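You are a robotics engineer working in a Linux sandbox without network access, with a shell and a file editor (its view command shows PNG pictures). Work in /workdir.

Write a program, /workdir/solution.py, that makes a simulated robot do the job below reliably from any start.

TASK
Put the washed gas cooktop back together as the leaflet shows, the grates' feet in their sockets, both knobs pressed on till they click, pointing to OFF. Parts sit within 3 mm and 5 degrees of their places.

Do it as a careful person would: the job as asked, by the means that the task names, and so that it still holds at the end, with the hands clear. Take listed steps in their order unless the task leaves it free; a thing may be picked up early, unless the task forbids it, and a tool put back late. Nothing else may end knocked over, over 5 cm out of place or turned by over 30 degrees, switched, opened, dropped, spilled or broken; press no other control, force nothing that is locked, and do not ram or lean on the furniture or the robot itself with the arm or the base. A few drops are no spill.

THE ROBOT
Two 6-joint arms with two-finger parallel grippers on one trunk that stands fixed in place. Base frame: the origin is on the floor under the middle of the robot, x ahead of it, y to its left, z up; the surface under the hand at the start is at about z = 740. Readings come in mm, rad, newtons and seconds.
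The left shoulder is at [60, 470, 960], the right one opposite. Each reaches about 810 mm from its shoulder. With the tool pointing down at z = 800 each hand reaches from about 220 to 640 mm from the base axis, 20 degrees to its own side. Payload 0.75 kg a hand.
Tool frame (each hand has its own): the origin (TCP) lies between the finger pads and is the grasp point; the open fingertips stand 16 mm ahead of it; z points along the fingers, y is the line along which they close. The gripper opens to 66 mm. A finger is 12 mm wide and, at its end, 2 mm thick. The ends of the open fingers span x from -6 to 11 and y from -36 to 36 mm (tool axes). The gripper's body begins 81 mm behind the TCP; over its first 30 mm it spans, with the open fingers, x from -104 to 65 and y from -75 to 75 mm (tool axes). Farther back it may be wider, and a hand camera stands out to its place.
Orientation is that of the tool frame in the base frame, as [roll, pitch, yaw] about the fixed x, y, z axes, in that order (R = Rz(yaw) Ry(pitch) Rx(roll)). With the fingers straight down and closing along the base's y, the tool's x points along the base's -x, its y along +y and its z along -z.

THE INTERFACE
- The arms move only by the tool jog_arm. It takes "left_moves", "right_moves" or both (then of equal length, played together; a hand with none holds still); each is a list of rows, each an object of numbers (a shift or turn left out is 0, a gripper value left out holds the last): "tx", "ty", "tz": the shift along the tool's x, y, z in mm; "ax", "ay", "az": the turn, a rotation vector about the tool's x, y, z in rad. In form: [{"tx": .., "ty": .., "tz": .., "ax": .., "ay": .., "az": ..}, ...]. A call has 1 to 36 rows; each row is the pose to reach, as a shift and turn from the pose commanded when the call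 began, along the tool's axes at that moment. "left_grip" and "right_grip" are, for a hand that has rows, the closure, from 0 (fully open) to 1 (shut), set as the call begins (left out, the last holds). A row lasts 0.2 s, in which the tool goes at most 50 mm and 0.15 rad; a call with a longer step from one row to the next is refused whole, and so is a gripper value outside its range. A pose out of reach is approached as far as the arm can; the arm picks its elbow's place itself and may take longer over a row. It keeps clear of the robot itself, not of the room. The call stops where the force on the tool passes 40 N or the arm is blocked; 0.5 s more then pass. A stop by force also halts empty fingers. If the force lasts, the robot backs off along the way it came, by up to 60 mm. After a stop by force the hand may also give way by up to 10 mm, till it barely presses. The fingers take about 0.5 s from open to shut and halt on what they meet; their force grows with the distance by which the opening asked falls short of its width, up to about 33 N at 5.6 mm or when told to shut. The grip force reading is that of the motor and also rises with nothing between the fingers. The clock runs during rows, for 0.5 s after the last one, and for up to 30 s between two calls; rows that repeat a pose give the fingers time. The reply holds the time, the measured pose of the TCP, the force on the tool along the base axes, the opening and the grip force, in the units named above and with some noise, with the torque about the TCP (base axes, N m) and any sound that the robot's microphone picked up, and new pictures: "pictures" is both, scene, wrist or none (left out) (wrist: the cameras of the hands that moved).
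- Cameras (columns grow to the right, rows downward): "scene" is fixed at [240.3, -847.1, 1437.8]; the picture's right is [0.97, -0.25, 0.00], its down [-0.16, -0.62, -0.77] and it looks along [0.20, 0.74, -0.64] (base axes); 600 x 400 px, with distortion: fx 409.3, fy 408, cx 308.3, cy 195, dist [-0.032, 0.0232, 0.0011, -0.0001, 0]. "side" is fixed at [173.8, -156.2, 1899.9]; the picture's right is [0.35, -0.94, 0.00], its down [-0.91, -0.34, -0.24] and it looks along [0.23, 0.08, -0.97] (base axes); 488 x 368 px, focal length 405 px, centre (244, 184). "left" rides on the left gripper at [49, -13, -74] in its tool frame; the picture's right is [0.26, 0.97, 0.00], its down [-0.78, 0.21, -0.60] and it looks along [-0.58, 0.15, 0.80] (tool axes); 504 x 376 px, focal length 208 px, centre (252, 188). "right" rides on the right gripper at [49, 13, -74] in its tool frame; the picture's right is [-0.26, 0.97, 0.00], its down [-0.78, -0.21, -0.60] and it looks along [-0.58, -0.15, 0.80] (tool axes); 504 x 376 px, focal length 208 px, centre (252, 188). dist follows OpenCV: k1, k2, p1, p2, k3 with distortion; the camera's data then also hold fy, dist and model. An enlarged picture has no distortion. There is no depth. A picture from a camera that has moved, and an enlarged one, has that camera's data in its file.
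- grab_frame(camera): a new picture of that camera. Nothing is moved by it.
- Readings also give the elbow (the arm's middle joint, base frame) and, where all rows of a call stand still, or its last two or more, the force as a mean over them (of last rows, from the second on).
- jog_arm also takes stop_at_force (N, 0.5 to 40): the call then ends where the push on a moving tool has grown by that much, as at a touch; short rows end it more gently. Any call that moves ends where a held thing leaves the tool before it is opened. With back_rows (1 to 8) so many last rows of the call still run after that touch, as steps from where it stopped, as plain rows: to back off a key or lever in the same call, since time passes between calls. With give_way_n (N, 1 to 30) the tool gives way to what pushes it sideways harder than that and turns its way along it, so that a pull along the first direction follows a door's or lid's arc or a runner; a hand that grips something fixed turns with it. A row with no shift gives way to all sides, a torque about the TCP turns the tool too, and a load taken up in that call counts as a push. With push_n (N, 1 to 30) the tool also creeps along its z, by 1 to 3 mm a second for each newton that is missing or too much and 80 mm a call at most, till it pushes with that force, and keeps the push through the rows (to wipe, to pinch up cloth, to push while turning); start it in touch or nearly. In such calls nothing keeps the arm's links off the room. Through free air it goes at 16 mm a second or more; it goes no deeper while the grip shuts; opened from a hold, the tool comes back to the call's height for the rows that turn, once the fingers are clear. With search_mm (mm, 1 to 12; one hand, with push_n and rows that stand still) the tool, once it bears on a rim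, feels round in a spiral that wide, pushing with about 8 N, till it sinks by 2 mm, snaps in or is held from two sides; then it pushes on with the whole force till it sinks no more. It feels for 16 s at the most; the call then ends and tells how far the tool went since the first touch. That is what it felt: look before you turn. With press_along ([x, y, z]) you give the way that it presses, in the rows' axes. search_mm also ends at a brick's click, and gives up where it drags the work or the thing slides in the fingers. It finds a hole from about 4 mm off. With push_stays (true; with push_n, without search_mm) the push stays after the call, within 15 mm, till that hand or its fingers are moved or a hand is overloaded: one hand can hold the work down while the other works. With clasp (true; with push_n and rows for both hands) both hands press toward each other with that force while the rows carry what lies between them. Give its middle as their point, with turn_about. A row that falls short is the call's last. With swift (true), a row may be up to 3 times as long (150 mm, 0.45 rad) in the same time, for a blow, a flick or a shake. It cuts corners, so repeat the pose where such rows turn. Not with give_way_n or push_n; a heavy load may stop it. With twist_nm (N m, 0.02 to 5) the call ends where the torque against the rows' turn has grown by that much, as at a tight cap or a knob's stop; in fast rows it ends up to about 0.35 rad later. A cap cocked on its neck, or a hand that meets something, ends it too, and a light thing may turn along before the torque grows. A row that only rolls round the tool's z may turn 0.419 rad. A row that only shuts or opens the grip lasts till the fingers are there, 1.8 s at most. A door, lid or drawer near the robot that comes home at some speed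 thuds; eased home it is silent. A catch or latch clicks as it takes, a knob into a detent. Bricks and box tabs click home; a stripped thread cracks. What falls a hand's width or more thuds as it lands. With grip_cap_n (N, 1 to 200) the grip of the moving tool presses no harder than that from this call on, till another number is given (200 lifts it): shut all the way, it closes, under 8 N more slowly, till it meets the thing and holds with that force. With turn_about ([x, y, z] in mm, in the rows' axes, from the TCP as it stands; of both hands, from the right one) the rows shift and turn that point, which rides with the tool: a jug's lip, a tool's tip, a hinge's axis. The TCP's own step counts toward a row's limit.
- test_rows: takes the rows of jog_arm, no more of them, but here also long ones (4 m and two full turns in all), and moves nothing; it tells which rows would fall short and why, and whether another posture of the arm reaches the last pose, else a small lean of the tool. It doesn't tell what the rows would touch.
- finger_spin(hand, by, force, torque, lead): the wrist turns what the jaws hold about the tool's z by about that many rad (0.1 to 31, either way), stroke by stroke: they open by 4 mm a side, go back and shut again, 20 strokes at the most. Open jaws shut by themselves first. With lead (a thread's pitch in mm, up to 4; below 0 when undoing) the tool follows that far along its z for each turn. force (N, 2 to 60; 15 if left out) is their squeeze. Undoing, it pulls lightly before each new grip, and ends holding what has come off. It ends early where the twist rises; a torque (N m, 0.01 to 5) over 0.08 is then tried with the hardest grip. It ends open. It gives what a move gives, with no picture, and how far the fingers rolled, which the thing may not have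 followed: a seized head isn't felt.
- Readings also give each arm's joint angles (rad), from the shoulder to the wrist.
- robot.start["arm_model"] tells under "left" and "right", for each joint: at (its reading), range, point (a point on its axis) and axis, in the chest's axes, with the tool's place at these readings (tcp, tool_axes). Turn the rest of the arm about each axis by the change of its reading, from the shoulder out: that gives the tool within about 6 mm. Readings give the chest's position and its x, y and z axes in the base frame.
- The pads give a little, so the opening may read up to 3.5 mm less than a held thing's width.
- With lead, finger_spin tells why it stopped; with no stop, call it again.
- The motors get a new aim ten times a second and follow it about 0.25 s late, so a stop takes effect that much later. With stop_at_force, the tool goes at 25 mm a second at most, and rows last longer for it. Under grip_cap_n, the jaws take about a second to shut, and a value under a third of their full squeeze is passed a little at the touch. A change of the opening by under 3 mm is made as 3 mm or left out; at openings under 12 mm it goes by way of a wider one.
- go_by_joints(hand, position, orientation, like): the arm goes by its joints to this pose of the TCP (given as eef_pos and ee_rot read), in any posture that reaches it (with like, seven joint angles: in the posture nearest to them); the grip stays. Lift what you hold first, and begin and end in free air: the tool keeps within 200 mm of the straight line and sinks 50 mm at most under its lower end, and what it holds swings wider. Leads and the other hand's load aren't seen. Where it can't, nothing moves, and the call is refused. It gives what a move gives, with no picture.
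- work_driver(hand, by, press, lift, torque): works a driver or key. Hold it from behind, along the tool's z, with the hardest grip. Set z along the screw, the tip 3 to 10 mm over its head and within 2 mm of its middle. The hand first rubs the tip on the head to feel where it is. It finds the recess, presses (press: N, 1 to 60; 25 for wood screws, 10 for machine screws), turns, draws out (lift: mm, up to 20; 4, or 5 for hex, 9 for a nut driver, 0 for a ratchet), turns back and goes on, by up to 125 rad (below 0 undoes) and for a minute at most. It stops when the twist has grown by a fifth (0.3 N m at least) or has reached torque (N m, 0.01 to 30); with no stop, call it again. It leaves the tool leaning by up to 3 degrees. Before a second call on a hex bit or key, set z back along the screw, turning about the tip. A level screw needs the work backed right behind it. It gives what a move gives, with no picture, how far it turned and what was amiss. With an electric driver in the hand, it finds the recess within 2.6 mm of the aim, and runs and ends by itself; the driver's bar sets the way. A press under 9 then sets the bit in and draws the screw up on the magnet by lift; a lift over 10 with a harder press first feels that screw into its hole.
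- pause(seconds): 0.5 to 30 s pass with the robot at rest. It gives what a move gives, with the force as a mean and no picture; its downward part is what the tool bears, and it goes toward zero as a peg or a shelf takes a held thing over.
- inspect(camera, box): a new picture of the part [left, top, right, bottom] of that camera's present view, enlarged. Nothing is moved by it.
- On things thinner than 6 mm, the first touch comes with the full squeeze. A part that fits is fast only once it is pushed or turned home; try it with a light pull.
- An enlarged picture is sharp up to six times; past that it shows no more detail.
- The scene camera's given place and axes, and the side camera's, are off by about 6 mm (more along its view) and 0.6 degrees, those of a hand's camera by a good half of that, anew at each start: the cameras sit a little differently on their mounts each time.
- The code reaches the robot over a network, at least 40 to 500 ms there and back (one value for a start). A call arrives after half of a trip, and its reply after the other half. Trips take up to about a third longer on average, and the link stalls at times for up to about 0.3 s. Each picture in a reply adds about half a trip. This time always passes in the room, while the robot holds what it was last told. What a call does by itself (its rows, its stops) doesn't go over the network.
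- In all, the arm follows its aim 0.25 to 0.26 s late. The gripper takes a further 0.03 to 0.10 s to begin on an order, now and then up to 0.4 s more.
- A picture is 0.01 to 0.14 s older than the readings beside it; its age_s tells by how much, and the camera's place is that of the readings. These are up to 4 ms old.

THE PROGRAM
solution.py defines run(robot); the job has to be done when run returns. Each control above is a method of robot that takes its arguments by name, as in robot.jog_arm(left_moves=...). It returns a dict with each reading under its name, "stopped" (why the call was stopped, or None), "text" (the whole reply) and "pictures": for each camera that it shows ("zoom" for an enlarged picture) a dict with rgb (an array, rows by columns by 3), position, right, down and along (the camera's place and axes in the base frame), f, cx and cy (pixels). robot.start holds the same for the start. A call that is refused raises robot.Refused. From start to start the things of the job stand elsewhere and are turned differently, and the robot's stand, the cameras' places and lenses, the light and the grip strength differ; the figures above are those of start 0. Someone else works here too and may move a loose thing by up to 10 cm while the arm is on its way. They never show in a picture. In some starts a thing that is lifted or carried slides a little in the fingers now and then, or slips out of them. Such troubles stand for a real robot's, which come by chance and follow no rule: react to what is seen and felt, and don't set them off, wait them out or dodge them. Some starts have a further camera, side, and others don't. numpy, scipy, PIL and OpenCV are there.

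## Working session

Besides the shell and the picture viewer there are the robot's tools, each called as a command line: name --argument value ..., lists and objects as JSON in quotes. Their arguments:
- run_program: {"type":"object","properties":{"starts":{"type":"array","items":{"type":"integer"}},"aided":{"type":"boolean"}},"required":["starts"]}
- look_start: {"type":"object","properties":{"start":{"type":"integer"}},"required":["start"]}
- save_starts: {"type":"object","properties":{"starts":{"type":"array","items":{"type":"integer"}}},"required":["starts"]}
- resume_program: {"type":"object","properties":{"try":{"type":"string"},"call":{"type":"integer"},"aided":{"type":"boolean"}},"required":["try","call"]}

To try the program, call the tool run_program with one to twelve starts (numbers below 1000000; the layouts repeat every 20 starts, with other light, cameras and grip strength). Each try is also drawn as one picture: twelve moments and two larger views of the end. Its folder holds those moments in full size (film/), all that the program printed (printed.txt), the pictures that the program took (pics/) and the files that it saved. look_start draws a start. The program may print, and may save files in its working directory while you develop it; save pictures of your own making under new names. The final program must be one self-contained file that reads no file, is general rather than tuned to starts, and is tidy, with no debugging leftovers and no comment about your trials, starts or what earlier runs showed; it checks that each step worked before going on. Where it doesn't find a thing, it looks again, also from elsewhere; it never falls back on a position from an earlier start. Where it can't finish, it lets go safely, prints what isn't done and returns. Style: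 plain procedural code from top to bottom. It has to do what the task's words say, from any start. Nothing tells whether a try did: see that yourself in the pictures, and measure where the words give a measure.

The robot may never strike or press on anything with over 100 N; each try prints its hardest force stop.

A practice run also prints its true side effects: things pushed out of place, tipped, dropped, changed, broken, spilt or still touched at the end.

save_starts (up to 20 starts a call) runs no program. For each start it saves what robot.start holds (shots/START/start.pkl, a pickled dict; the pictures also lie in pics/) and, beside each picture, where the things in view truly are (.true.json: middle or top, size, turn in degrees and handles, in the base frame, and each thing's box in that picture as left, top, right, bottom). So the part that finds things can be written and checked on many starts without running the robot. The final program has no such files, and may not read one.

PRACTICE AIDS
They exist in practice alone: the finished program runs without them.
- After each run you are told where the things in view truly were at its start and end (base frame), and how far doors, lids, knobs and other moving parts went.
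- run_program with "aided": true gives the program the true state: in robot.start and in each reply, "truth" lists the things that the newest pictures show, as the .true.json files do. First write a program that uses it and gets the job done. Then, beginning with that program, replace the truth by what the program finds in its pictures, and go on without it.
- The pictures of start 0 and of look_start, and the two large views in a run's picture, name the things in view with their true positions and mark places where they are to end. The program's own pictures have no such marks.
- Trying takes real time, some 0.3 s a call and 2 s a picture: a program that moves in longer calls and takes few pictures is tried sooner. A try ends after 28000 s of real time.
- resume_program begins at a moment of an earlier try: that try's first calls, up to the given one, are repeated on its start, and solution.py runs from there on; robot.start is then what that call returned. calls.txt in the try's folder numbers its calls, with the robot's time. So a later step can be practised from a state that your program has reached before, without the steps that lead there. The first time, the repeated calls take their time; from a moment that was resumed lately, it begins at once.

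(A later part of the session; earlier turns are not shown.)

```bash
cd /workdir; mkdir -p dev view; cat > dev/ov.py <<'E'
import pickle,json,numpy as np,cv2
S=[pickle.load(open(f'shots/{i}/start.pkl','rb')) for i in range(20)]
for cam in ['scene','side']:
  for part in range(2):
    ims=[s['pictures'][cam]['rgb'] for s in S[part*10:part*10+9]]
    g=np.vstack([np.hstack(ims[r*3:r*3+3]) for r in range(3)])
    cv2.imwrite(f'view/ov_{cam}{part}.png',g[:,:,::-1])
for i,s in enumerate(S):
    print('---',i,s['left_eef_pos'],s['right_eef_pos'],s['chest position'],'scene',s['pictures']['scene']['position'],s['pictures']['scene']['f'],'side',s['pictures']['side']['position'],s['pictures']['side']['f'],s['pictures']['left']['f'],s['pictures']['left']['rgb'].shape)
    T={}
    for c in ['scene','side','left','right']:
        for t in json.load(open(f'shots/{i}/pics/000_{c}.true.json'))['things']:
            T[(t['name'],tuple(t['centre']))]=t
    for k in sorted(T): 
        t=T[k]; print('   ',t['name'],t['centre'],t['size'],t['yaw'],t['tilt'],t['foot_top_z'],{a:b for a,b in t.items() if a not in('name','centre','size','yaw','tilt','foot_top_z','box')} or '')
E
python3 dev/ov.py
```

```text
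--- 0 [336.8, 109.1, 1015.5] [341.8, -241.9, 1053.4] [0.1, -0.0, 960.2] scene [ 240.3 -847.1 1437.8] 409.3 side [ 173.8 -156.2 1899.9] 405.1 208.5 (376, 504, 3)
    burner knob [420.0, -483.0, 753.0] [36.0, 36.0, 25.0] 20.0 0 [740.0, 765.0] 
    burner knob [520.0, 501.0, 753.0] [36.0, 36.0, 25.0] 80.0 0 [740.0, 765.0] 
    drip bowl [353.0, 293.0, 750.0] [126.0, 126.0, 20.0] 105.0 0 [740.0, 760.0] 
    drip bowl [374.0, -361.0, 750.0] [126.0, 126.0, 20.0] -105.0 0 [740.0, 760.0] 
    gas cooktop [512.0, -2.0, 782.0] [400.0, 274.0, 84.0] -89.0 0 [740.0, 824.0] 
    large burner cap [293.0, 59.0, 747.0] [58.0, 58.0, 14.0] 57.0 0 [740.0, 753.0] 
    large burner head [318.0, -143.0, 753.0] [58.0, 58.0, 26.0] 168.0 0 [740.0, 766.0] 
    pan grate [615.0, -345.0, 768.0] [162.0, 162.0, 56.0] 165.0 0 [740.0, 796.0] 
    pan grate [652.0, 339.0, 768.0] [162.0, 162.0, 56.0] 66.0 0 [740.0, 796.0] 
    small burner cap [249.0, -58.0, 747.0] [44.0, 44.0, 14.0] 134.0 0 [740.0, 753.0] 
    small burner head [328.0, 161.0, 753.0] [44.0, 44.0, 26.0] -77.0 0 [740.0, 766.0] 
--- 1 [296.9, 193.7, 1096.5] [283.3, -61.8, 1061.2] [-0.3, 0.0, 960.1] scene [ 176.5 1002.5 1424.4] 402.7 side [ 251.7  -22.3 1910.7] 378.5 208.5 (376, 504, 3)
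    burner knob [325.0, -327.0, 753.0] [36.0, 36.0, 25.0] -45.0 0 [740.0, 765.0] 
    burner knob [546.0, 650.0, 753.0] [36.0, 36.0, 25.0] 162.0 0 [740.0, 765.0] 
    drip bowl [350.0, 532.0, 750.0] [126.0, 126.0, 20.0] -178.0 0 [740.0, 760.0] 
    drip bowl [436.0, -180.0, 750.0] [126.0, 126.0, 20.0] -95.0 0 [740.0, 760.0] 
    gas cooktop [554.0, 149.0, 782.0] [400.0, 274.0, 84.0] -90.0 0 [740.0, 824.0] 
    large burner cap [349.0, 193.0, 747.0] [58.0, 58.0, 14.0] -116.0 0 [740.0, 753.0] 
    large burner head [355.0, -41.0, 753.0] [58.0, 58.0, 26.0] 172.0 0 [740.0, 766.0] 
    pan grate [619.0, 475.0, 768.0] [162.0, 162.0, 56.0] 9.0 0 [740.0, 796.0] 
    pan grate [683.0, -177.0, 768.0] [162.0, 162.0, 56.0] 102.0 0 [740.0, 796.0] 
    small burner cap [339.0, 95.0, 747.0] [44.0, 44.0, 14.0] 91.0 0 [740.0, 753.0] 
    small burner head [380.0, 396.0, 753.0] [44.0, 44.0, 26.0] 35.0 0 [740.0, 766.0] 
--- 2 [349.8, 56.2, 1007.1] [431.3, -393.8, 1024.0] [0.3, 0.1, 959.8] scene [-299.  -741.4 1939.1] 525.0 side [ 127.3   44.4 1966.7] 444.4 208.5 (376, 504, 3)
    burner knob [379.0, 490.0, 753.0] [36.0, 36.0, 25.0] 91.0 0 [740.0, 765.0] 
    burner knob [406.0, -527.0, 753.0] [36.0, 36.0, 25.0] -43.0 0 [740.0, 765.0] 
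    drip bowl [334.0, -366.0, 750.0] [126.0, 126.0, 20.0] -105.0 0 [740.0, 760.0] 
    drip bowl [375.0, 264.0, 750.0] [126.0, 126.0, 20.0] -73.0 0 [740.0, 760.0] 
    gas cooktop [541.0, -60.0, 782.0] [400.0, 274.0, 84.0] -93.0 0 [740.0, 824.0] 
    large burner cap [293.0, 33.0, 747.0] [58.0, 58.0, 14.0] -103.0 0 [740.0, 753.0] 
    large burner head [327.0, -175.0, 753.0] [58.0, 58.0, 26.0] -83.0 0 [740.0, 766.0] 
    pan grate [579.0, -451.0, 768.0] [162.0, 162.0, 56.0] 67.0 0 [740.0, 796.0] 
    pan grate [595.0, 303.0, 768.0] [162.0, 162.0, 56.0] -69.0 0 [740.0, 796.0] 
    small burner cap [333.0, -94.0, 747.0] [44.0, 44.0, 14.0] 111.0 0 [740.0, 753.0] 
    small burner head [317.0, 136.0, 753.0] [44.0, 44.0, 26.0] -17.0 0 [740.0, 766.0] 
--- 3 [264.5, 119.2, 1084.7] [301.7, -186.5, 1096.6] [-0.1, -0.1, 960.0] scene [ 258.5  805.8 1572.6] 358.5 side [ 199.7   45.4 1925.9] 439.3 208.5 (376, 504, 3)
    burner knob [384.0, -472.0, 753.0] [36.0, 36.0, 25.0] -79.0 0 [740.0, 765.0] 
    burner knob [490.0, 530.0, 753.0] [36.0, 36.0, 25.0] 43.0 0 [740.0, 765.0] 
    drip bowl [387.0, 384.0, 750.0] [126.0, 126.0, 20.0] -77.0 0 [740.0, 760.0] 
    drip bowl [435.0, -268.0, 750.0] [126.0, 126.0, 20.0] -176.0 0 [740.0, 760.0] 
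    gas cooktop [563.0, 23.0, 782.0] [400.0, 274.0, 84.0] -91.0 0 [740.0, 824.0] 
    large burner cap [360.0, 83.0, 747.0] [58.0, 58.0, 14.0] -95.0 0 [740.0, 753.0] 
    large burner head [374.0, -143.0, 753.0] [58.0, 58.0, 26.0] -95.0 0 [740.0, 766.0] 
    pan grate [644.0, 404.0, 768.0] [162.0, 162.0, 56.0] -125.0 0 [740.0, 796.0] 
    pan grate [646.0, -324.0, 768.0] [162.0, 162.0, 56.0] 121.0 0 [740.0, 796.0] 
    small burner cap [339.0, -48.0, 747.0] [44.0, 44.0, 14.0] -69.0 0 [740.0, 753.0] 
    small burner head [381.0, 224.0, 753.0] [44.0, 44.0, 26.0] 3.0 0 [740.0, 766.0] 
--- 4 [387.1, 158.4, 981.2] [260.6, -127.3, 1074.8] [-0.0, -0.0, 960.2] scene [ 267.8 -667.5 1649.8] 381.4 side [  85.   198.4 2241.6] 505.5 208.5 (376, 504, 3)
    burner knob [311.0, -459.0, 753.0] [36.0, 36.0, 25.0] -65.0 0 [740.0, 765.0] 
    burner knob [559.0, 513.0, 753.0] [36.0, 36.0, 25.0] -93.0 0 [740.0, 765.0] 
    drip bowl [324.0, -283.0, 750.0] [126.0, 126.0, 20.0] -100.0 0 [740.0, 760.0] 
    drip bowl [338.0, 355.0, 750.0] [126.0, 126.0, 20.0] -90.0 0 [740.0, 760.0] 
    gas cooktop [533.0, 70.0, 782.0] [400.0, 274.0, 84.0] -91.0 0 [740.0, 824.0] 
    large burner cap [280.0, 146.0, 747.0] [58.0, 58.0, 14.0] 171.0 0 [740.0, 753.0] 
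    large burner head [318.0, -101.0, 753.0] [58.0, 58.0, 26.0] -95.0 0 [740.0, 766.0] 
    leaflet [799.0, 95.0, 873.0] [420.0, 193.0, 265.0] -87.0 0 [740.0, 1005.0] 
    pan grate [520.0, 370.0, 768.0] [162.0, 162.0, 56.0] -90.0 0 [740.0, 796.0] 
    pan grate [574.0, -291.0, 768.0] [162.0, 162.0, 56.0] -32.0 0 [740.0, 796.0] 
    small burner cap [310.0, -17.0, 747.0] [44.0, 44.0, 14.0] 1.0 0 [740.0, 753.0] 
    small burner head [334.0, 467.0, 753.0] [44.0, 44.0, 26.0] -119.0 0 [740.0, 766.0] 
--- 5 [354.0, 1.0, 979.3] [391.8, -312.0, 1026.8] [0.1, -0.1, 960.0] scene [ 292.8 -964.3 1552.6] 406.6 side [ 201.6 -308.3 1952. ] 453.2 208.5 (376, 504, 3)
    burner knob [510.0, -650.0, 753.0] [36.0, 36.0, 25.0] -119.0 0 [740.0, 765.0] 
    burner knob [558.0, 179.0, 753.0] [36.0, 36.0, 25.0] -44.0 0 [740.0, 765.0] 
    drip bowl [388.0, -452.0, 750.0] [126.0, 126.0, 20.0] -82.0 0 [740.0, 760.0] 
    drip bowl [413.0, 269.0, 750.0] [126.0, 126.0, 20.0] 21.0 0 [740.0, 760.0] 
    gas cooktop [586.0, -101.0, 782.0] [400.0, 274.0, 84.0] -90.0 0 [740.0, 824.0] 
    large burner cap [334.0, -43.0, 747.0] [58.0, 58.0, 14.0] 78.0 0 [740.0, 753.0] 
    large burner head [369.0, -278.0, 753.0] [58.0, 58.0, 26.0] 139.0 0 [740.0, 766.0] 
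    pan grate [631.0, 352.0, 768.0] [162.0, 162.0, 56.0] 9.0 0 [740.0, 796.0] 
    pan grate [679.0, -488.0, 768.0] [162.0, 162.0, 56.0] -158.0 0 [740.0, 796.0] 
    small burner cap [339.0, -181.0, 747.0] [44.0, 44.0, 14.0] -87.0 0 [740.0, 753.0] 
    small burner head [321.0, 38.0, 753.0] [44.0, 44.0, 26.0] 9.0 0 [740.0, 766.0] 
--- 6 [348.7, 230.9, 1050.6] [283.8, -60.6, 1069.4] [-0.0, 0.1, 960.0] scene [  33.9 -445.  1666.1] 427.5 side [ 109.6  -16.2 2231.4] 505.5 208.5 (376, 504, 3)
    burner knob [350.0, 571.0, 753.0] [36.0, 36.0, 25.0] 24.0 0 [740.0, 765.0] 
    burner knob [425.0, -392.0, 753.0] [36.0, 36.0, 25.0] -156.0 0 [740.0, 765.0] 
    drip bowl [436.0, -231.0, 750.0] [126.0, 126.0, 20.0] 90.0 0 [740.0, 760.0] 
    drip bowl [440.0, 441.0, 750.0] [126.0, 126.0, 20.0] 84.0 0 [740.0, 760.0] 
    gas cooktop [547.0, 150.0, 782.0] [400.0, 274.0, 84.0] -90.0 0 [740.0, 824.0] 
    large burner cap [358.0, 178.0, 747.0] [58.0, 58.0, 14.0] -100.0 0 [740.0, 753.0] 
    large burner head [426.0, -104.0, 753.0] [58.0, 58.0, 26.0] -109.0 0 [740.0, 766.0] 
    pan grate [640.0, -220.0, 768.0] [162.0, 162.0, 56.0] 74.0 0 [740.0, 796.0] 
    pan grate [688.0, 479.0, 768.0] [162.0, 162.0, 56.0] 2.0 0 [740.0, 796.0] 
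    small burner cap [338.0, 58.0, 747.0] [44.0, 44.0, 14.0] -12.0 0 [740.0, 753.0] 
    small burner head [349.0, 313.0, 753.0] [44.0, 44.0, 26.0] -17.0 0 [740.0, 766.0] 
--- 7 [343.4, 86.9, 1035.6] [415.4, -282.9, 1013.5] [-0.1, 0.0, 959.9] scene [ 307.7  817.4 1540.9] 353.1 side [ 104.9  -14.1 2288.4] 505.5 208.5 (376, 504, 3)
    burner knob [323.0, 412.0, 753.0] [36.0, 36.0, 25.0] -29.0 0 [740.0, 765.0] 
    burner knob [491.0, -556.0, 753.0] [36.0, 36.0, 25.0] 6.0 0 [740.0, 765.0] 
    drip bowl [393.0, 269.0, 750.0] [126.0, 126.0, 20.0] -99.0 0 [740.0, 760.0] 
    drip bowl [416.0, -400.0, 750.0] [126.0, 126.0, 20.0] 71.0 0 [740.0, 760.0] 
    gas cooktop [575.0, -49.0, 782.0] [400.0, 274.0, 84.0] -83.0 0 [740.0, 824.0] 
    large burner cap [361.0, 15.0, 747.0] [58.0, 58.0, 14.0] -79.0 0 [740.0, 753.0] 
    large burner head [313.0, -186.0, 753.0] [58.0, 58.0, 26.0] -39.0 0 [740.0, 766.0] 
    pan grate [526.0, 448.0, 768.0] [162.0, 162.0, 56.0] -83.0 0 [740.0, 796.0] 
    pan grate [680.0, -377.0, 768.0] [162.0, 162.0, 56.0] -102.0 0 [740.0, 796.0] 
    small burner cap [339.0, -59.0, 747.0] [44.0, 44.0, 14.0] -84.0 0 [740.0, 753.0] 
    small burner head [361.0, 112.0, 753.0] [44.0, 44.0, 26.0] 140.0 0 [740.0, 766.0] 
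--- 8 [272.7, 100.2, 1068.2] [370.8, -192.5, 1006.7] [-0.0, 0.0, 960.0] scene [  21.9  496.  1726.5] 339.4 side [  66.    42.4 2262.4] 505.5 208.5 (376, 504, 3)
    burner knob [317.0, -524.0, 753.0] [36.0, 36.0, 25.0] 104.0 0 [740.0, 765.0] 
    burner knob [322.0, 474.0, 753.0] [36.0, 36.0, 25.0] -156.0 0 [740.0, 765.0] 
    drip bowl [319.0, 316.0, 750.0] [126.0, 126.0, 20.0] -81.0 0 [740.0, 760.0] 
    drip bowl [344.0, -369.0, 750.0] [126.0, 126.0, 20.0] 23.0 0 [740.0, 760.0] 
    gas cooktop [507.0, 17.0, 782.0] [400.0, 274.0, 84.0] -87.0 0 [740.0, 824.0] 
    large burner cap [290.0, 42.0, 747.0] [58.0, 58.0, 14.0] -52.0 0 [740.0, 753.0] 
    large burner head [294.0, -122.0, 753.0] [58.0, 58.0, 26.0] -80.0 0 [740.0, 766.0] 
    pan grate [577.0, 394.0, 768.0] [162.0, 162.0, 56.0] -92.0 0 [740.0, 796.0] 
    pan grate [672.0, -365.0, 768.0] [162.0, 162.0, 56.0] -176.0 0 [740.0, 796.0] 
    small burner cap [303.0, -239.0, 747.0] [44.0, 44.0, 14.0] -77.0 0 [740.0, 753.0] 
    small burner head [393.0, 447.0, 753.0] [44.0, 44.0, 26.0] 104.0 0 [740.0, 766.0] 
--- 9 [336.4, 111.3, 1022.5] [334.0, -116.9, 982.3] [-0.1, 0.0, 960.1] scene [ 375.2 -842.  1420.5] 385.3 side [ 178.3   -6.2 1888.2] 435.1 208.5 (376, 504, 3)
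    burner knob [354.0, -470.0, 753.0] [36.0, 36.0, 25.0] -25.0 0 [740.0, 765.0] 
    burner knob [364.0, 490.0, 753.0] [36.0, 36.0, 25.0] 88.0 0 [740.0, 765.0] 
    drip bowl [382.0, -306.0, 750.0] [126.0, 126.0, 20.0] -103.0 0 [740.0, 760.0] 
    drip bowl [391.0, 311.0, 750.0] [126.0, 126.0, 20.0] -94.0 0 [740.0, 760.0] 
    gas cooktop [569.0, 17.0, 782.0] [400.0, 274.0, 84.0] -88.0 0 [740.0, 824.0] 
    large burner cap [344.0, 88.0, 747.0] [58.0, 58.0, 14.0] -93.0 0 [740.0, 753.0] 
    large burner head [370.0, -160.0, 753.0] [58.0, 58.0, 26.0] 27.0 0 [740.0, 766.0] 
    pan grate [595.0, -319.0, 768.0] [162.0, 162.0, 56.0] -66.0 0 [740.0, 796.0] 
    pan grate [630.0, 419.0, 768.0] [162.0, 162.0, 56.0] 123.0 0 [740.0, 796.0] 
    small burner cap [374.0, -42.0, 747.0] [44.0, 44.0, 14.0] 16.0 0 [740.0, 753.0] 
    small burner head [436.0, 429.0, 753.0] [44.0, 44.0, 26.0] 22.0 0 [740.0, 766.0] 
--- 10 [342.6, 88.8, 981.7] [360.5, -212.6, 1052.8] [-0.1, 0.0, 959.9] scene [ 291.9 -948.4 1556.1] 381.2 side [  71.6 -496.7 2226.6] 505.5 208.5 (376, 504, 3)
    burner knob [326.0, 409.0, 753.0] [36.0, 36.0, 25.0] 138.0 0 [740.0, 765.0] 
    burner knob [606.0, -299.0, 753.0] [36.0, 36.0, 25.0] -126.0 0 [740.0, 765.0] 
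    drip bowl [367.0, 253.0, 750.0] [126.0, 126.0, 20.0] -91.0 0 [740.0, 760.0] 
    drip bowl [397.0, -596.0, 750.0] [126.0, 126.0, 20.0] -23.0 0 [740.0, 760.0] 
    gas cooktop [547.0, -47.0, 782.0] [400.0, 274.0, 84.0] -87.0 0 [740.0, 824.0] 
    large burner cap [342.0, -263.0, 747.0] [58.0, 58.0, 14.0] 120.0 0 [740.0, 753.0] 
    large burner head [402.0, -391.0, 753.0] [58.0, 58.0, 26.0] -151.0 0 [740.0, 766.0] 
    pan grate [656.0, -467.0, 768.0] [162.0, 162.0, 56.0] 35.0 0 [740.0, 796.0] 
    pan grate [749.0, 288.0, 768.0] [162.0, 162.0, 56.0] -92.0 0 [740.0, 796.0] 
    small burner cap [334.0, -56.0, 747.0] [44.0, 44.0, 14.0] -179.0 0 [740.0, 753.0] 
    small burner head [305.0, 99.0, 753.0] [44.0, 44.0, 26.0] -56.0 0 [740.0, 766.0] 
--- 11 [278.9, 80.2, 1052.0] [365.8, -203.3, 1046.7] [-0.0, 0.0, 960.2] scene [-648.9 -964.  2059.7] 525.0 side [  14.4  -94.8 2298.8] 505.5 208.5 (376, 504, 3)
    burner knob [287.0, 505.0, 753.0] [36.0, 36.0, 25.0] -13.0 0 [740.0, 765.0] 
    burner knob [407.0, -471.0, 753.0] [36.0, 36.0, 25.0] 101.0 0 [740.0, 765.0] 
    drip bowl [323.0, 292.0, 750.0] [126.0, 126.0, 20.0] -90.0 0 [740.0, 760.0] 
    drip bowl [363.0, -348.0, 750.0] [126.0, 126.0, 20.0] -72.0 0 [740.0, 760.0] 
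    gas cooktop [537.0, -8.0, 782.0] [400.0, 274.0, 84.0] -99.0 0 [740.0, 824.0] 
    large burner cap [313.0, 80.0, 747.0] [58.0, 58.0, 14.0] 1.0 0 [740.0, 753.0] 
    large burner head [317.0, -180.0, 753.0] [58.0, 58.0, 26.0] -111.0 0 [740.0, 766.0] 
    pan grate [552.0, 351.0, 768.0] [162.0, 162.0, 56.0] 35.0 0 [740.0, 796.0] 
    pan grate [627.0, -381.0, 768.0] [162.0, 162.0, 56.0] 110.0 0 [740.0, 796.0] 
    small burner cap [292.0, 9.0, 747.0] [44.0, 44.0, 14.0] 175.0 0 [740.0, 753.0] 
    small burner head [299.0, 179.0, 753.0] [44.0, 44.0, 26.0] 15.0 0 [740.0, 766.0] 
--- 12 [319.5, 153.5, 1047.3] [308.4, -174.1, 1086.4] [0.1, 0.1, 959.9] scene [ 794.5 -497.9 1705.3] 334.2 side [  21.3  154.3 2253. ] 505.5 208.5 (376, 504, 3)
    burner knob [372.0, 455.0, 753.0] [36.0, 36.0, 25.0] 8.0 0 [740.0, 765.0] 
    burner knob [393.0, -478.0, 753.0] [36.0, 36.0, 25.0] 83.0 0 [740.0, 765.0] 
    drip bowl [348.0, 336.0, 750.0] [126.0, 126.0, 20.0] 89.0 0 [740.0, 760.0] 
    drip bowl [363.0, -357.0, 750.0] [126.0, 126.0, 20.0] 176.0 0 [740.0, 760.0] 
    gas cooktop [514.0, 2.0, 782.0] [400.0, 274.0, 84.0] -87.0 0 [740.0, 824.0] 
    large burner cap [298.0, 88.0, 747.0] [58.0, 58.0, 14.0] -72.0 0 [740.0, 753.0] 
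    large burner head [297.0, -171.0, 753.0] [58.0, 58.0, 26.0] -87.0 0 [740.0, 766.0] 
    pan grate [557.0, -332.0, 768.0] [162.0, 162.0, 56.0] -102.0 0 [740.0, 796.0] 
    pan grate [569.0, 425.0, 768.0] [162.0, 162.0, 56.0] 112.0 0 [740.0, 796.0] 
    small burner cap [295.0, 8.0, 747.0] [44.0, 44.0, 14.0] 9.0 0 [740.0, 753.0] 
    small burner head [282.0, 469.0, 753.0] [44.0, 44.0, 26.0] -75.0 0 [740.0, 766.0] 
--- 13 [342.0, 92.4, 1010.6] [359.0, -214.7, 1005.6] [-0.2, 0.1, 960.1] scene [ 223.3  806.1 1412.1] 376.1 side [ 259.7   25.6 1910.9] 466.3 208.5 (376, 504, 3)
    burner knob [343.0, -512.0, 753.0] [36.0, 36.0, 25.0] 70.0 0 [740.0, 765.0] 
    burner knob [360.0, 433.0, 753.0] [36.0, 36.0, 25.0] 169.0 0 [740.0, 765.0] 
    drip bowl [320.0, 243.0, 750.0] [126.0, 126.0, 20.0] 88.0 0 [740.0, 760.0] 
    drip bowl [372.0, -359.0, 750.0] [126.0, 126.0, 20.0] -88.0 0 [740.0, 760.0] 
    gas cooktop [532.0, -59.0, 782.0] [400.0, 274.0, 84.0] -84.0 0 [740.0, 824.0] 
    large burner cap [319.0, 76.0, 747.0] [58.0, 58.0, 14.0] 106.0 0 [740.0, 753.0] 
    large burner head [293.0, -241.0, 753.0] [58.0, 58.0, 26.0] -92.0 0 [740.0, 766.0] 
    pan grate [544.0, 343.0, 768.0] [162.0, 162.0, 56.0] 62.0 0 [740.0, 796.0] 
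    pan grate [562.0, -403.0, 768.0] [162.0, 162.0, 56.0] -5.0 0 [740.0, 796.0] 
    small burner cap [319.0, -138.0, 747.0] [44.0, 44.0, 14.0] -6.0 0 [740.0, 753.0] 
    small burner head [373.0, 366.0, 753.0] [44.0, 44.0, 26.0] -93.0 0 [740.0, 766.0] 
--- 14 [342.8, 90.4, 1023.9] [303.5, -183.5, 1085.6] [0.1, -0.3, 959.9] scene [ 170.3  865.9 1439.8] 359.4 side [ 631.9  -61.9 1910.4] 397.7 208.5 (376, 504, 3)
    burner knob [357.0, 544.0, 753.0] [36.0, 36.0, 25.0] -95.0 0 [740.0, 765.0] 
    burner knob [367.0, -448.0, 753.0] [36.0, 36.0, 25.0] -12.0 0 [740.0, 765.0] 
    drip bowl [396.0, 343.0, 750.0] [126.0, 126.0, 20.0] -135.0 0 [740.0, 760.0] 
    drip bowl [413.0, -328.0, 750.0] [126.0, 126.0, 20.0] -68.0 0 [740.0, 760.0] 
    gas cooktop [586.0, 24.0, 782.0] [400.0, 274.0, 84.0] -92.0 0 [740.0, 824.0] 
    large burner cap [326.0, 60.0, 747.0] [58.0, 58.0, 14.0] 7.0 0 [740.0, 753.0] 
    large burner head [350.0, -139.0, 753.0] [58.0, 58.0, 26.0] -94.0 0 [740.0, 766.0] 
    pan grate [619.0, 394.0, 768.0] [162.0, 162.0, 56.0] -137.0 0 [740.0, 796.0] 
    pan grate [648.0, -307.0, 768.0] [162.0, 162.0, 56.0] -88.0 0 [740.0, 796.0] 
    small burner cap [332.0, -59.0, 747.0] [44.0, 44.0, 14.0] 20.0 0 [740.0, 753.0] 
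    small burner head [392.0, 176.0, 753.0] [44.0, 44.0, 26.0] -147.0 0 [740.0, 766.0] 
--- 15 [342.4, 88.2, 981.3] [380.0, -281.6, 1003.1] [-0.1, 0.0, 960.1] scene [-251.5 -825.8 1859.7] 525.0 side [ 316.3 -101.1 1968.8] 398.1 208.5 (376, 504, 3)
    burner knob [279.0, 436.0, 753.0] [36.0, 36.0, 25.0] 19.0 0 [740.0, 765.0] 
    burner knob [398.0, -452.0, 753.0] [36.0, 36.0, 25.0] 36.0 0 [740.0, 765.0] 
    drip bowl [379.0, 308.0, 750.0] [126.0, 126.0, 20.0] -93.0 0 [740.0, 760.0] 
    drip bowl [423.0, -323.0, 750.0] [126.0, 126.0, 20.0] 99.0 0 [740.0, 760.0] 
    gas cooktop [524.0, -4.0, 782.0] [400.0, 274.0, 84.0] -87.0 0 [740.0, 824.0] 
    large burner cap [311.0, 46.0, 747.0] [58.0, 58.0, 14.0] -84.0 0 [740.0, 753.0] 
    large burner head [299.0, -158.0, 753.0] [58.0, 58.0, 26.0] -67.0 0 [740.0, 766.0] 
    pan grate [607.0, -398.0, 768.0] [162.0, 162.0, 56.0] -95.0 0 [740.0, 796.0] 
    pan grate [609.0, 379.0, 768.0] [162.0, 162.0, 56.0] -18.0 0 [740.0, 796.0] 
    small burner cap [317.0, -31.0, 747.0] [44.0, 44.0, 14.0] -102.0 0 [740.0, 753.0] 
    small burner head [303.0, 170.0, 753.0] [44.0, 44.0, 26.0] -81.0 0 [740.0, 766.0] 
--- 16 [284.5, 56.9, 1054.6] [429.4, -290.0, 1030.2] [0.0, 0.1, 959.9] scene [ 273.8  628.4 1695.3] 361.5 side [  55.1   40.7 1877.1] 428.9 208.5 (376, 504, 3)
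    burner knob [409.0, -495.0, 753.0] [36.0, 36.0, 25.0] 149.0 0 [740.0, 765.0] 
    burner knob [483.0, 320.0, 753.0] [36.0, 36.0, 25.0] 56.0 0 [740.0, 765.0] 
    drip bowl [361.0, 315.0, 750.0] [126.0, 126.0, 20.0] -84.0 0 [740.0, 760.0] 
    drip bowl [362.0, -311.0, 750.0] [126.0, 126.0, 20.0] -117.0 0 [740.0, 760.0] 
    gas cooktop [523.0, 0.0, 782.0] [400.0, 274.0, 84.0] -93.0 0 [740.0, 824.0] 
    large burner cap [318.0, 38.0, 747.0] [58.0, 58.0, 14.0] -105.0 0 [740.0, 753.0] 
    large burner head [302.0, -150.0, 753.0] [58.0, 58.0, 26.0] -63.0 0 [740.0, 766.0] 
    pan grate [576.0, -363.0, 768.0] [162.0, 162.0, 56.0] 59.0 0 [740.0, 796.0] 
    pan grate [653.0, 378.0, 768.0] [162.0, 162.0, 56.0] 28.0 0 [740.0, 796.0] 
    small burner cap [290.0, -66.0, 747.0] [44.0, 44.0, 14.0] 169.0 0 [740.0, 753.0] 
    small burner head [285.0, 154.0, 753.0] [44.0, 44.0, 26.0] -17.0 0 [740.0, 766.0] 
--- 17 [329.1, 130.6, 1056.7] [332.9, -120.6, 1005.7] [-0.2, -0.1, 960.1] scene [ 733.8 -703.1 1438.3] 423.5 side [  13.8 -211.9 2197.1] 505.5 208.5 (376, 504, 3)
    burner knob [336.0, -427.0, 753.0] [36.0, 36.0, 25.0] -93.0 0 [740.0, 765.0] 
    burner knob [403.0, 562.0, 753.0] [36.0, 36.0, 25.0] -166.0 0 [740.0, 765.0] 
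    drip bowl [350.0, 393.0, 750.0] [126.0, 126.0, 20.0] -102.0 0 [740.0, 760.0] 
    drip bowl [379.0, -267.0, 750.0] [126.0, 126.0, 20.0] -90.0 0 [740.0, 760.0] 
    gas cooktop [519.0, 37.0, 782.0] [400.0, 274.0, 84.0] -89.0 0 [740.0, 824.0] 
    large burner cap [313.0, 66.0, 747.0] [58.0, 58.0, 14.0] -83.0 0 [740.0, 753.0] 
    large burner head [284.0, -102.0, 753.0] [58.0, 58.0, 26.0] -68.0 0 [740.0, 766.0] 
    pan grate [551.0, -280.0, 768.0] [162.0, 162.0, 56.0] 173.0 0 [740.0, 796.0] 
    pan grate [596.0, 472.0, 768.0] [162.0, 162.0, 56.0] 141.0 0 [740.0, 796.0] 
    small burner cap [279.0, -11.0, 747.0] [44.0, 44.0, 14.0] -60.0 0 [740.0, 753.0] 
    small burner head [291.0, 162.0, 753.0] [44.0, 44.0, 26.0] -85.0 0 [740.0, 766.0] 
--- 18 [269.6, 109.0, 1069.5] [265.9, -116.5, 1077.4] [0.1, 0.1, 960.0] scene [ 239.5  676.5 1671.3] 361.3 side [ 261.1   60.1 1946.6] 378.3 208.5 (376, 504, 3)
    burner knob [395.0, -454.0, 753.0] [36.0, 36.0, 25.0] -56.0 0 [740.0, 765.0] 
    burner knob [577.0, 342.0, 753.0] [36.0, 36.0, 25.0] 160.0 0 [740.0, 765.0] 
    drip bowl [371.0, 353.0, 750.0] [126.0, 126.0, 20.0] 160.0 0 [740.0, 760.0] 
    drip bowl [419.0, -314.0, 750.0] [126.0, 126.0, 20.0] -92.0 0 [740.0, 760.0] 
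    gas cooktop [555.0, 35.0, 782.0] [400.0, 274.0, 84.0] -90.0 0 [740.0, 824.0] 
    large burner cap [358.0, 143.0, 747.0] [58.0, 58.0, 14.0] 94.0 0 [740.0, 753.0] 
    large burner head [340.0, -73.0, 753.0] [58.0, 58.0, 26.0] -136.0 0 [740.0, 766.0] 
    pan grate [652.0, -365.0, 768.0] [162.0, 162.0, 56.0] -30.0 0 [740.0, 796.0] 
    pan grate [723.0, 363.0, 768.0] [162.0, 162.0, 56.0] 176.0 0 [740.0, 796.0] 
    small burner cap [361.0, 21.0, 747.0] [44.0, 44.0, 14.0] 61.0 0 [740.0, 753.0] 
    small burner head [308.0, 225.0, 753.0] [44.0, 44.0, 26.0] 178.0 0 [740.0, 766.0] 
--- 19 [271.6, 101.3, 1065.3] [355.4, -220.4, 1031.8] [-0.1, -0.0, 959.9] scene [  -4.8 -705.8 1975.9] 525.0 side [ 339.4 -113.8 1917.3] 383.3 208.5 (376, 504, 3)
    burner knob [393.0, -443.0, 753.0] [36.0, 36.0, 25.0] 25.0 0 [740.0, 765.0] 
    burner knob [401.0, 331.0, 753.0] [36.0, 36.0, 25.0] 17.0 0 [740.0, 765.0] 
    drip bowl [474.0, -297.0, 750.0] [126.0, 126.0, 20.0] -97.0 0 [740.0, 760.0] 
    drip bowl [509.0, 372.0, 750.0] [126.0, 126.0, 20.0] -89.0 0 [740.0, 760.0] 
    gas cooktop [601.0, 12.0, 782.0] [400.0, 274.0, 84.0] -91.0 0 [740.0, 824.0] 
    large burner cap [411.0, 101.0, 747.0] [58.0, 58.0, 14.0] -3.0 0 [740.0, 753.0] 
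    large burner head [376.0, -122.0, 753.0] [58.0, 58.0, 26.0] 91.0 0 [740.0, 766.0] 
    pan grate [686.0, -332.0, 768.0] [162.0, 162.0, 56.0] -55.0 0 [740.0, 796.0] 
    pan grate [758.0, 355.0, 768.0] [162.0, 162.0, 56.0] -17.0 0 [740.0, 796.0] 
    small burner cap [371.0, 23.0, 747.0] [44.0, 44.0, 14.0] -44.0 0 [740.0, 753.0] 
    small burner head [384.0, 188.0, 753.0] [44.0, 44.0, 26.0] -28.0 0 [740.0, 766.0] 
```

View /workdir/view/ov_scene0.png

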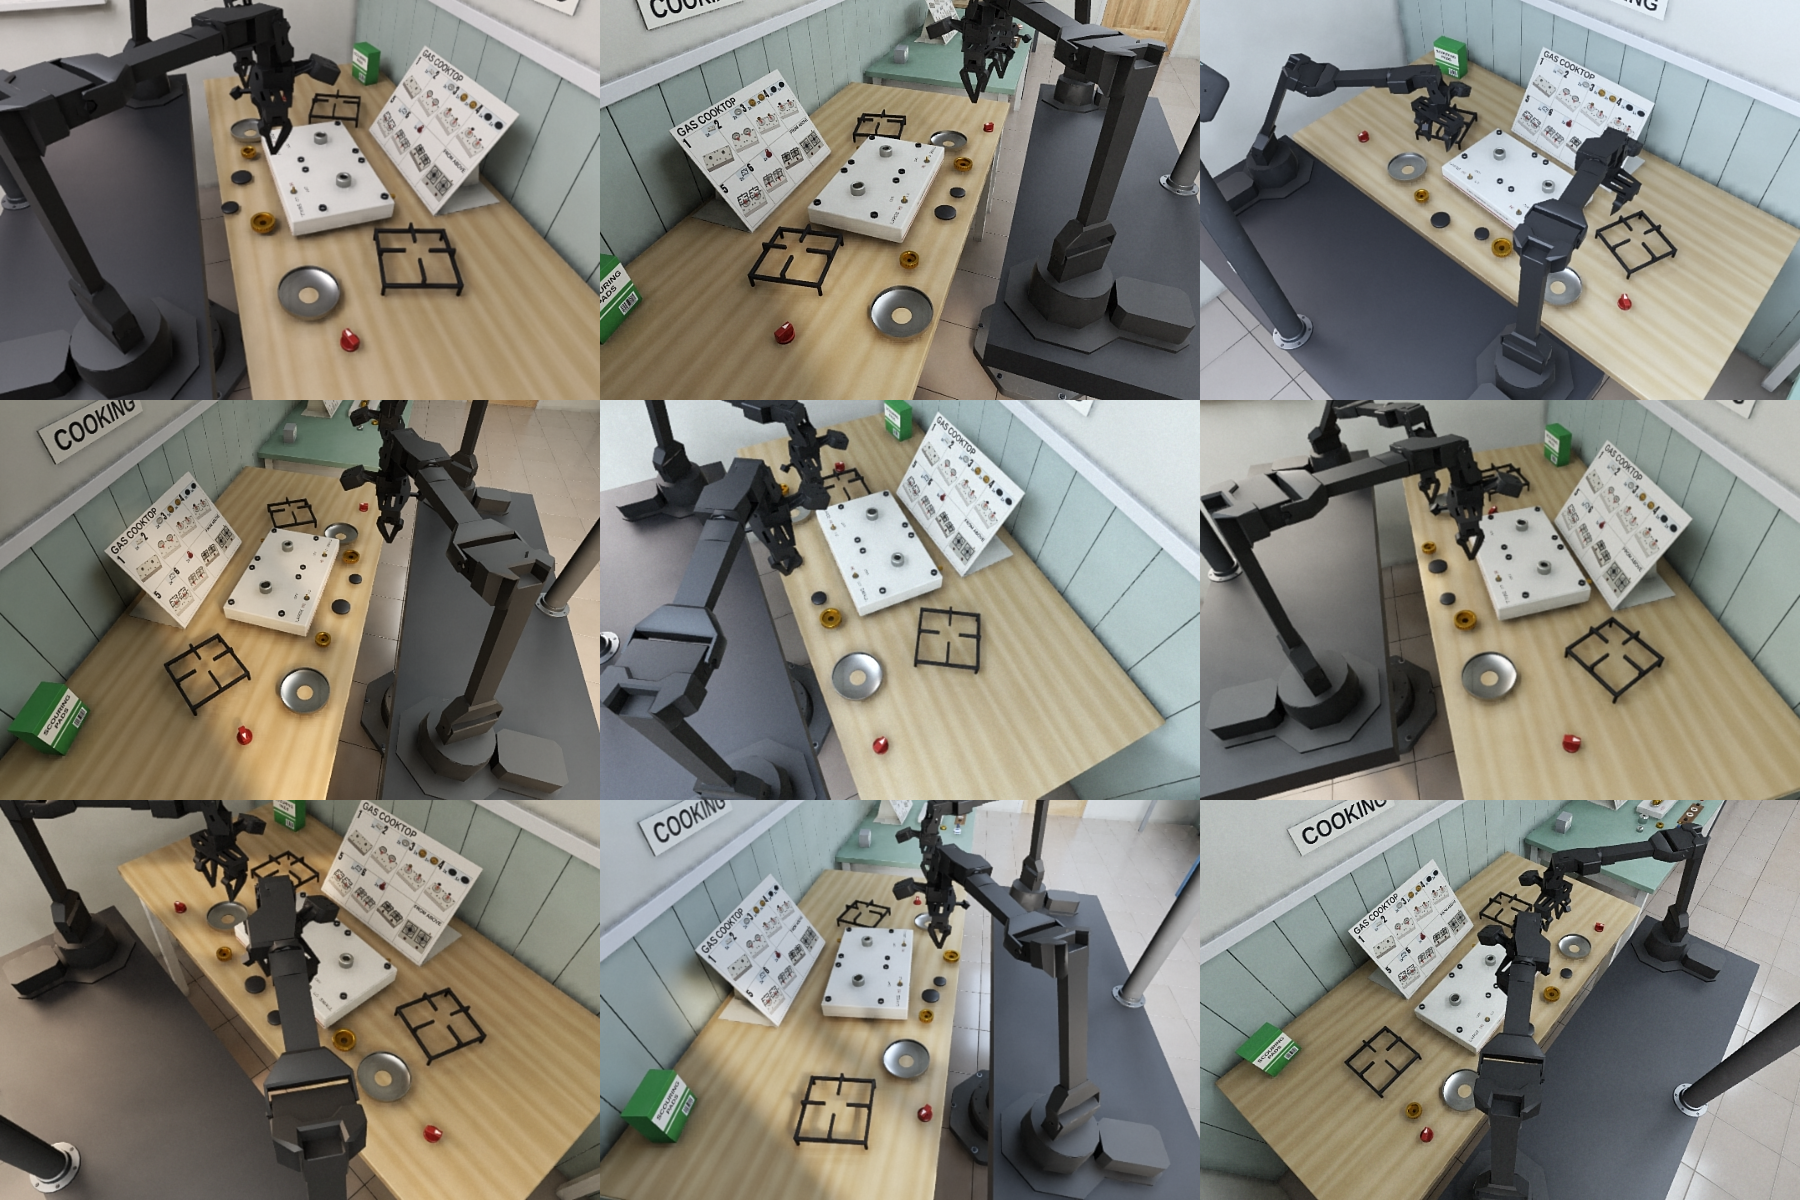

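View /workdir/view/ov_scene1.png

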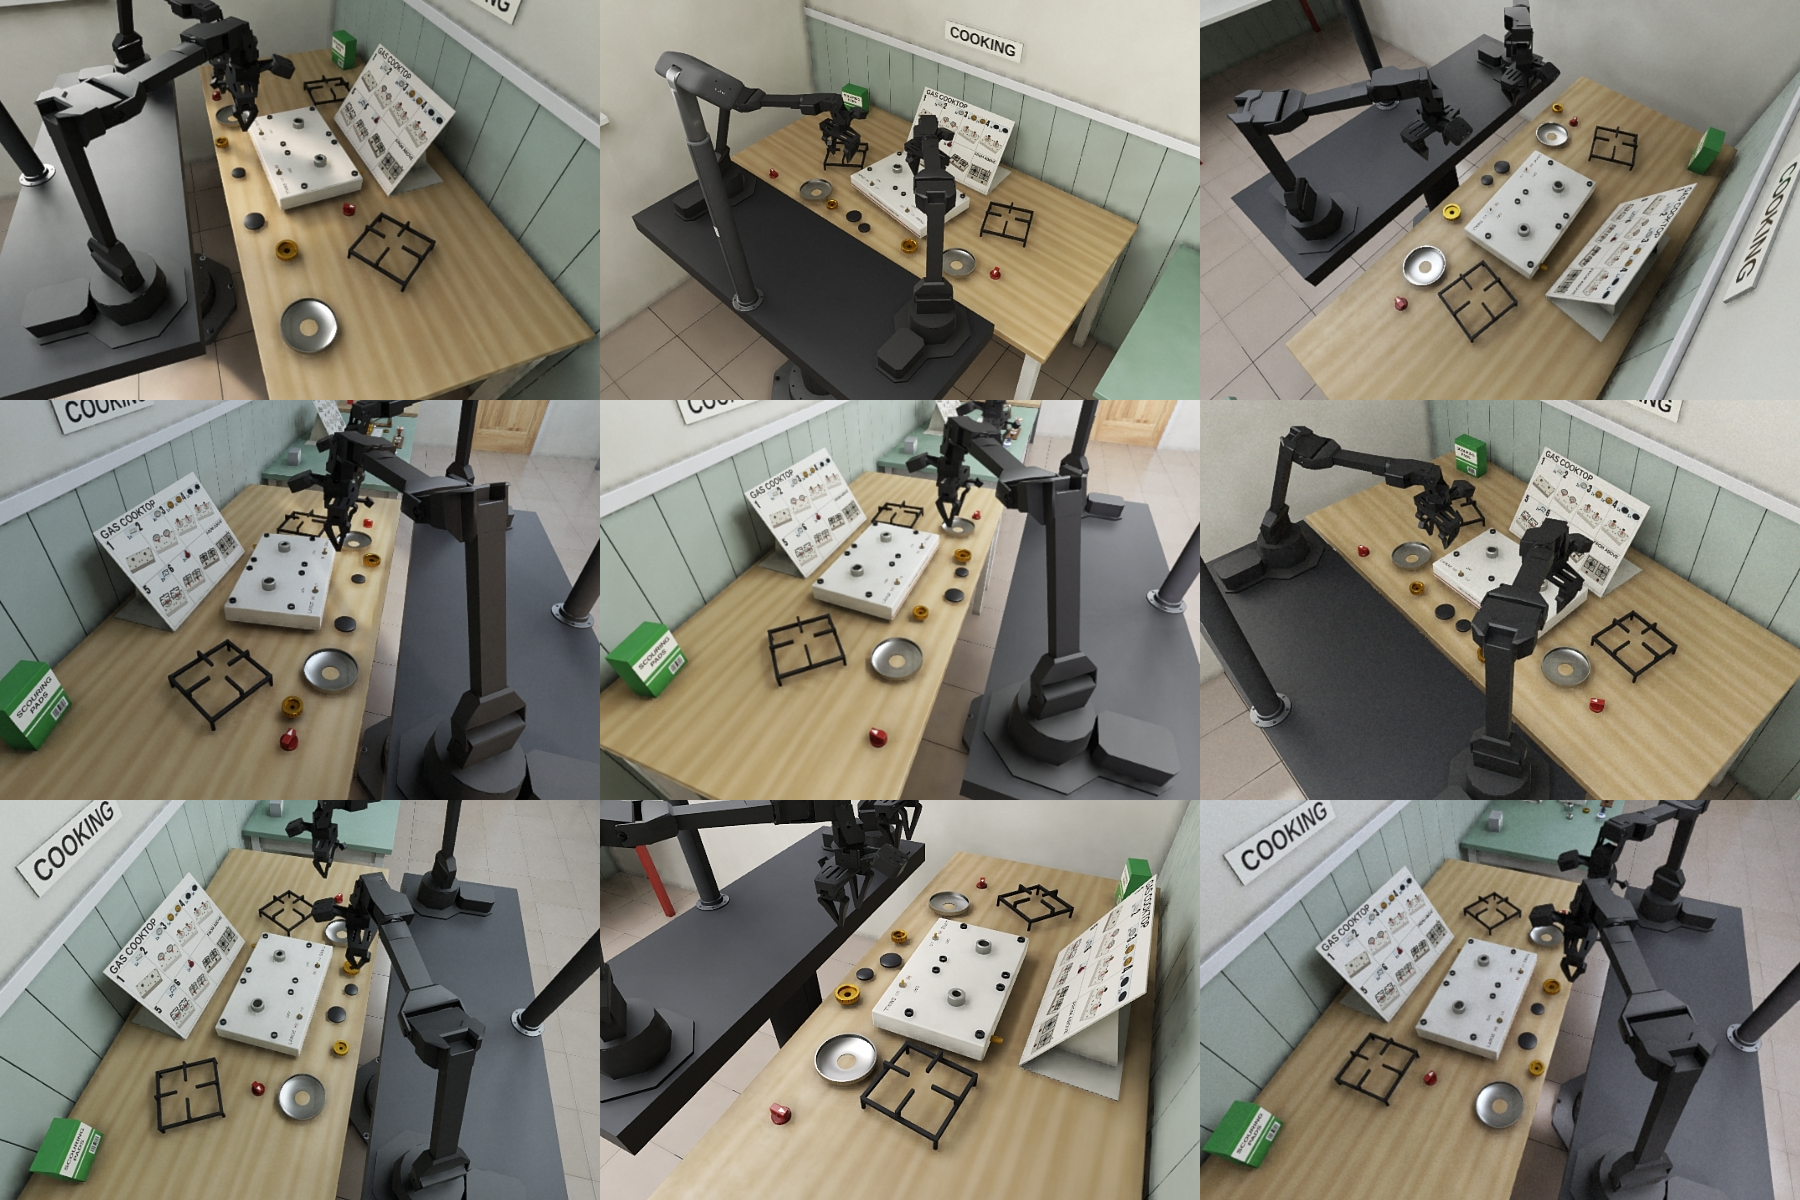

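View /workdir/view/ov_side0.png

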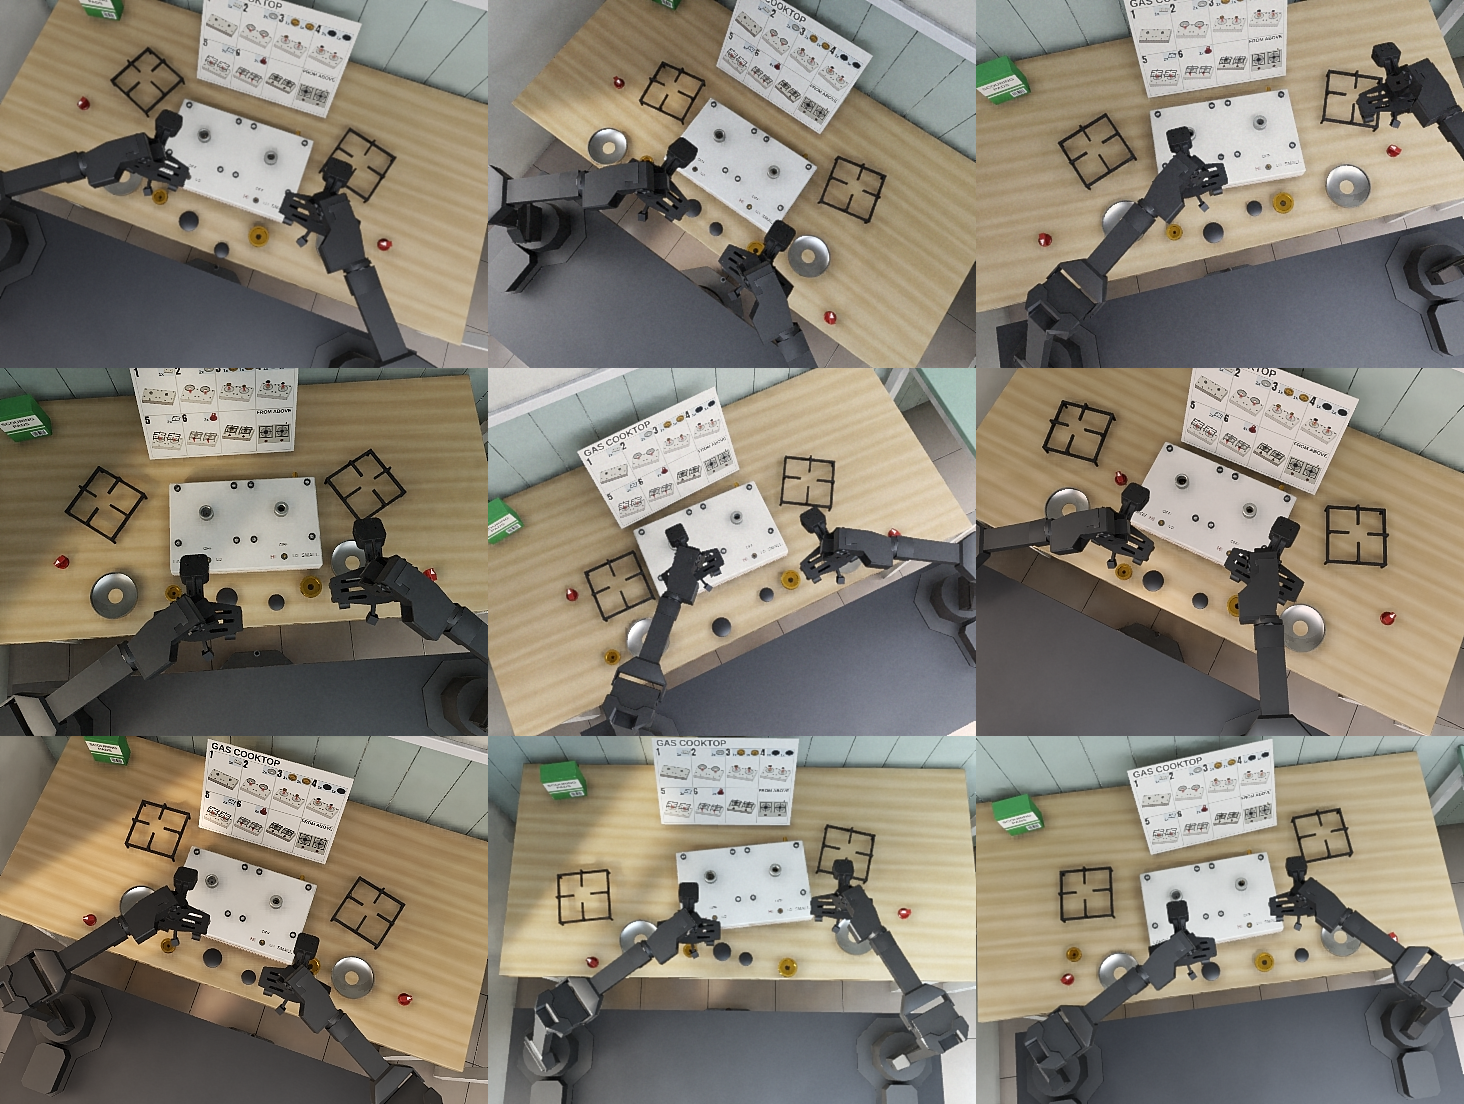

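```bash
cd /workdir; cat > solution.py <<'E'
import numpy as np, cv2
from scipy.spatial.transform import Rotation as Rot
def proj(c,P):
    d=np.asarray(P,float)-c['position']
    z=d@c['along']
    return np.array([c['cx']+c['f']*(d@c['right'])/z, c['cy']+c['f']*(d@c['down'])/z])
def run(robot):
    s=robot.start
    print(s.get('truth'))
    r=robot.jog_arm(left_moves=[dict(tx=2*i,ty=30*i,tz=-10*i) for i in range(1,11)],right_moves=[dict(tx=2*i,ty=-20*i,tz=-10*i) for i in range(1,11)],pictures='both')
    print(r['text'])
    print(list(r['pictures']))
    c=s['pictures']['side']
    def zoom(cam,P,h):
        c=s['pictures'][cam]
        u,v=proj(c,P)
        r=robot.inspect(camera=cam,box=[int(max(0,u-h*1.33)),int(max(0,v-h)),int(u+h*1.33),int(v+h)])
        z=r['pictures']['zoom']
        print(cam,P,{k:(v.shape if k=='rgb' else v) for k,v in z.items()})
        return r
    r=zoom('side',[790,0,870],70)
    print(r['text'])
    for y in (100,-100):
        for x,z in ((740,800),(820,920)):
            zoom('side',[x,y,z],35)
    zoom('side',[512,0,800],65)
    zoom('side',[512,100,800],32)
    zoom('side',[512,-100,800],32)
    zoom('scene',[512,0,800],60)
    zoom('scene',[420,-100,800],20)
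    zoom('scene',[540,-100,800],20)
    for P in ([318,-143,753],[249,-58,747],[374,-361,750],[615,-345,768],[420,-483,753]):
        zoom('scene',P,20 if P[2]!=768 and P[2]!=750 else 45)
        zoom('side',P,15 if P[2]!=768 and P[2]!=750 else 40)
E
```

```text
(no output)
```

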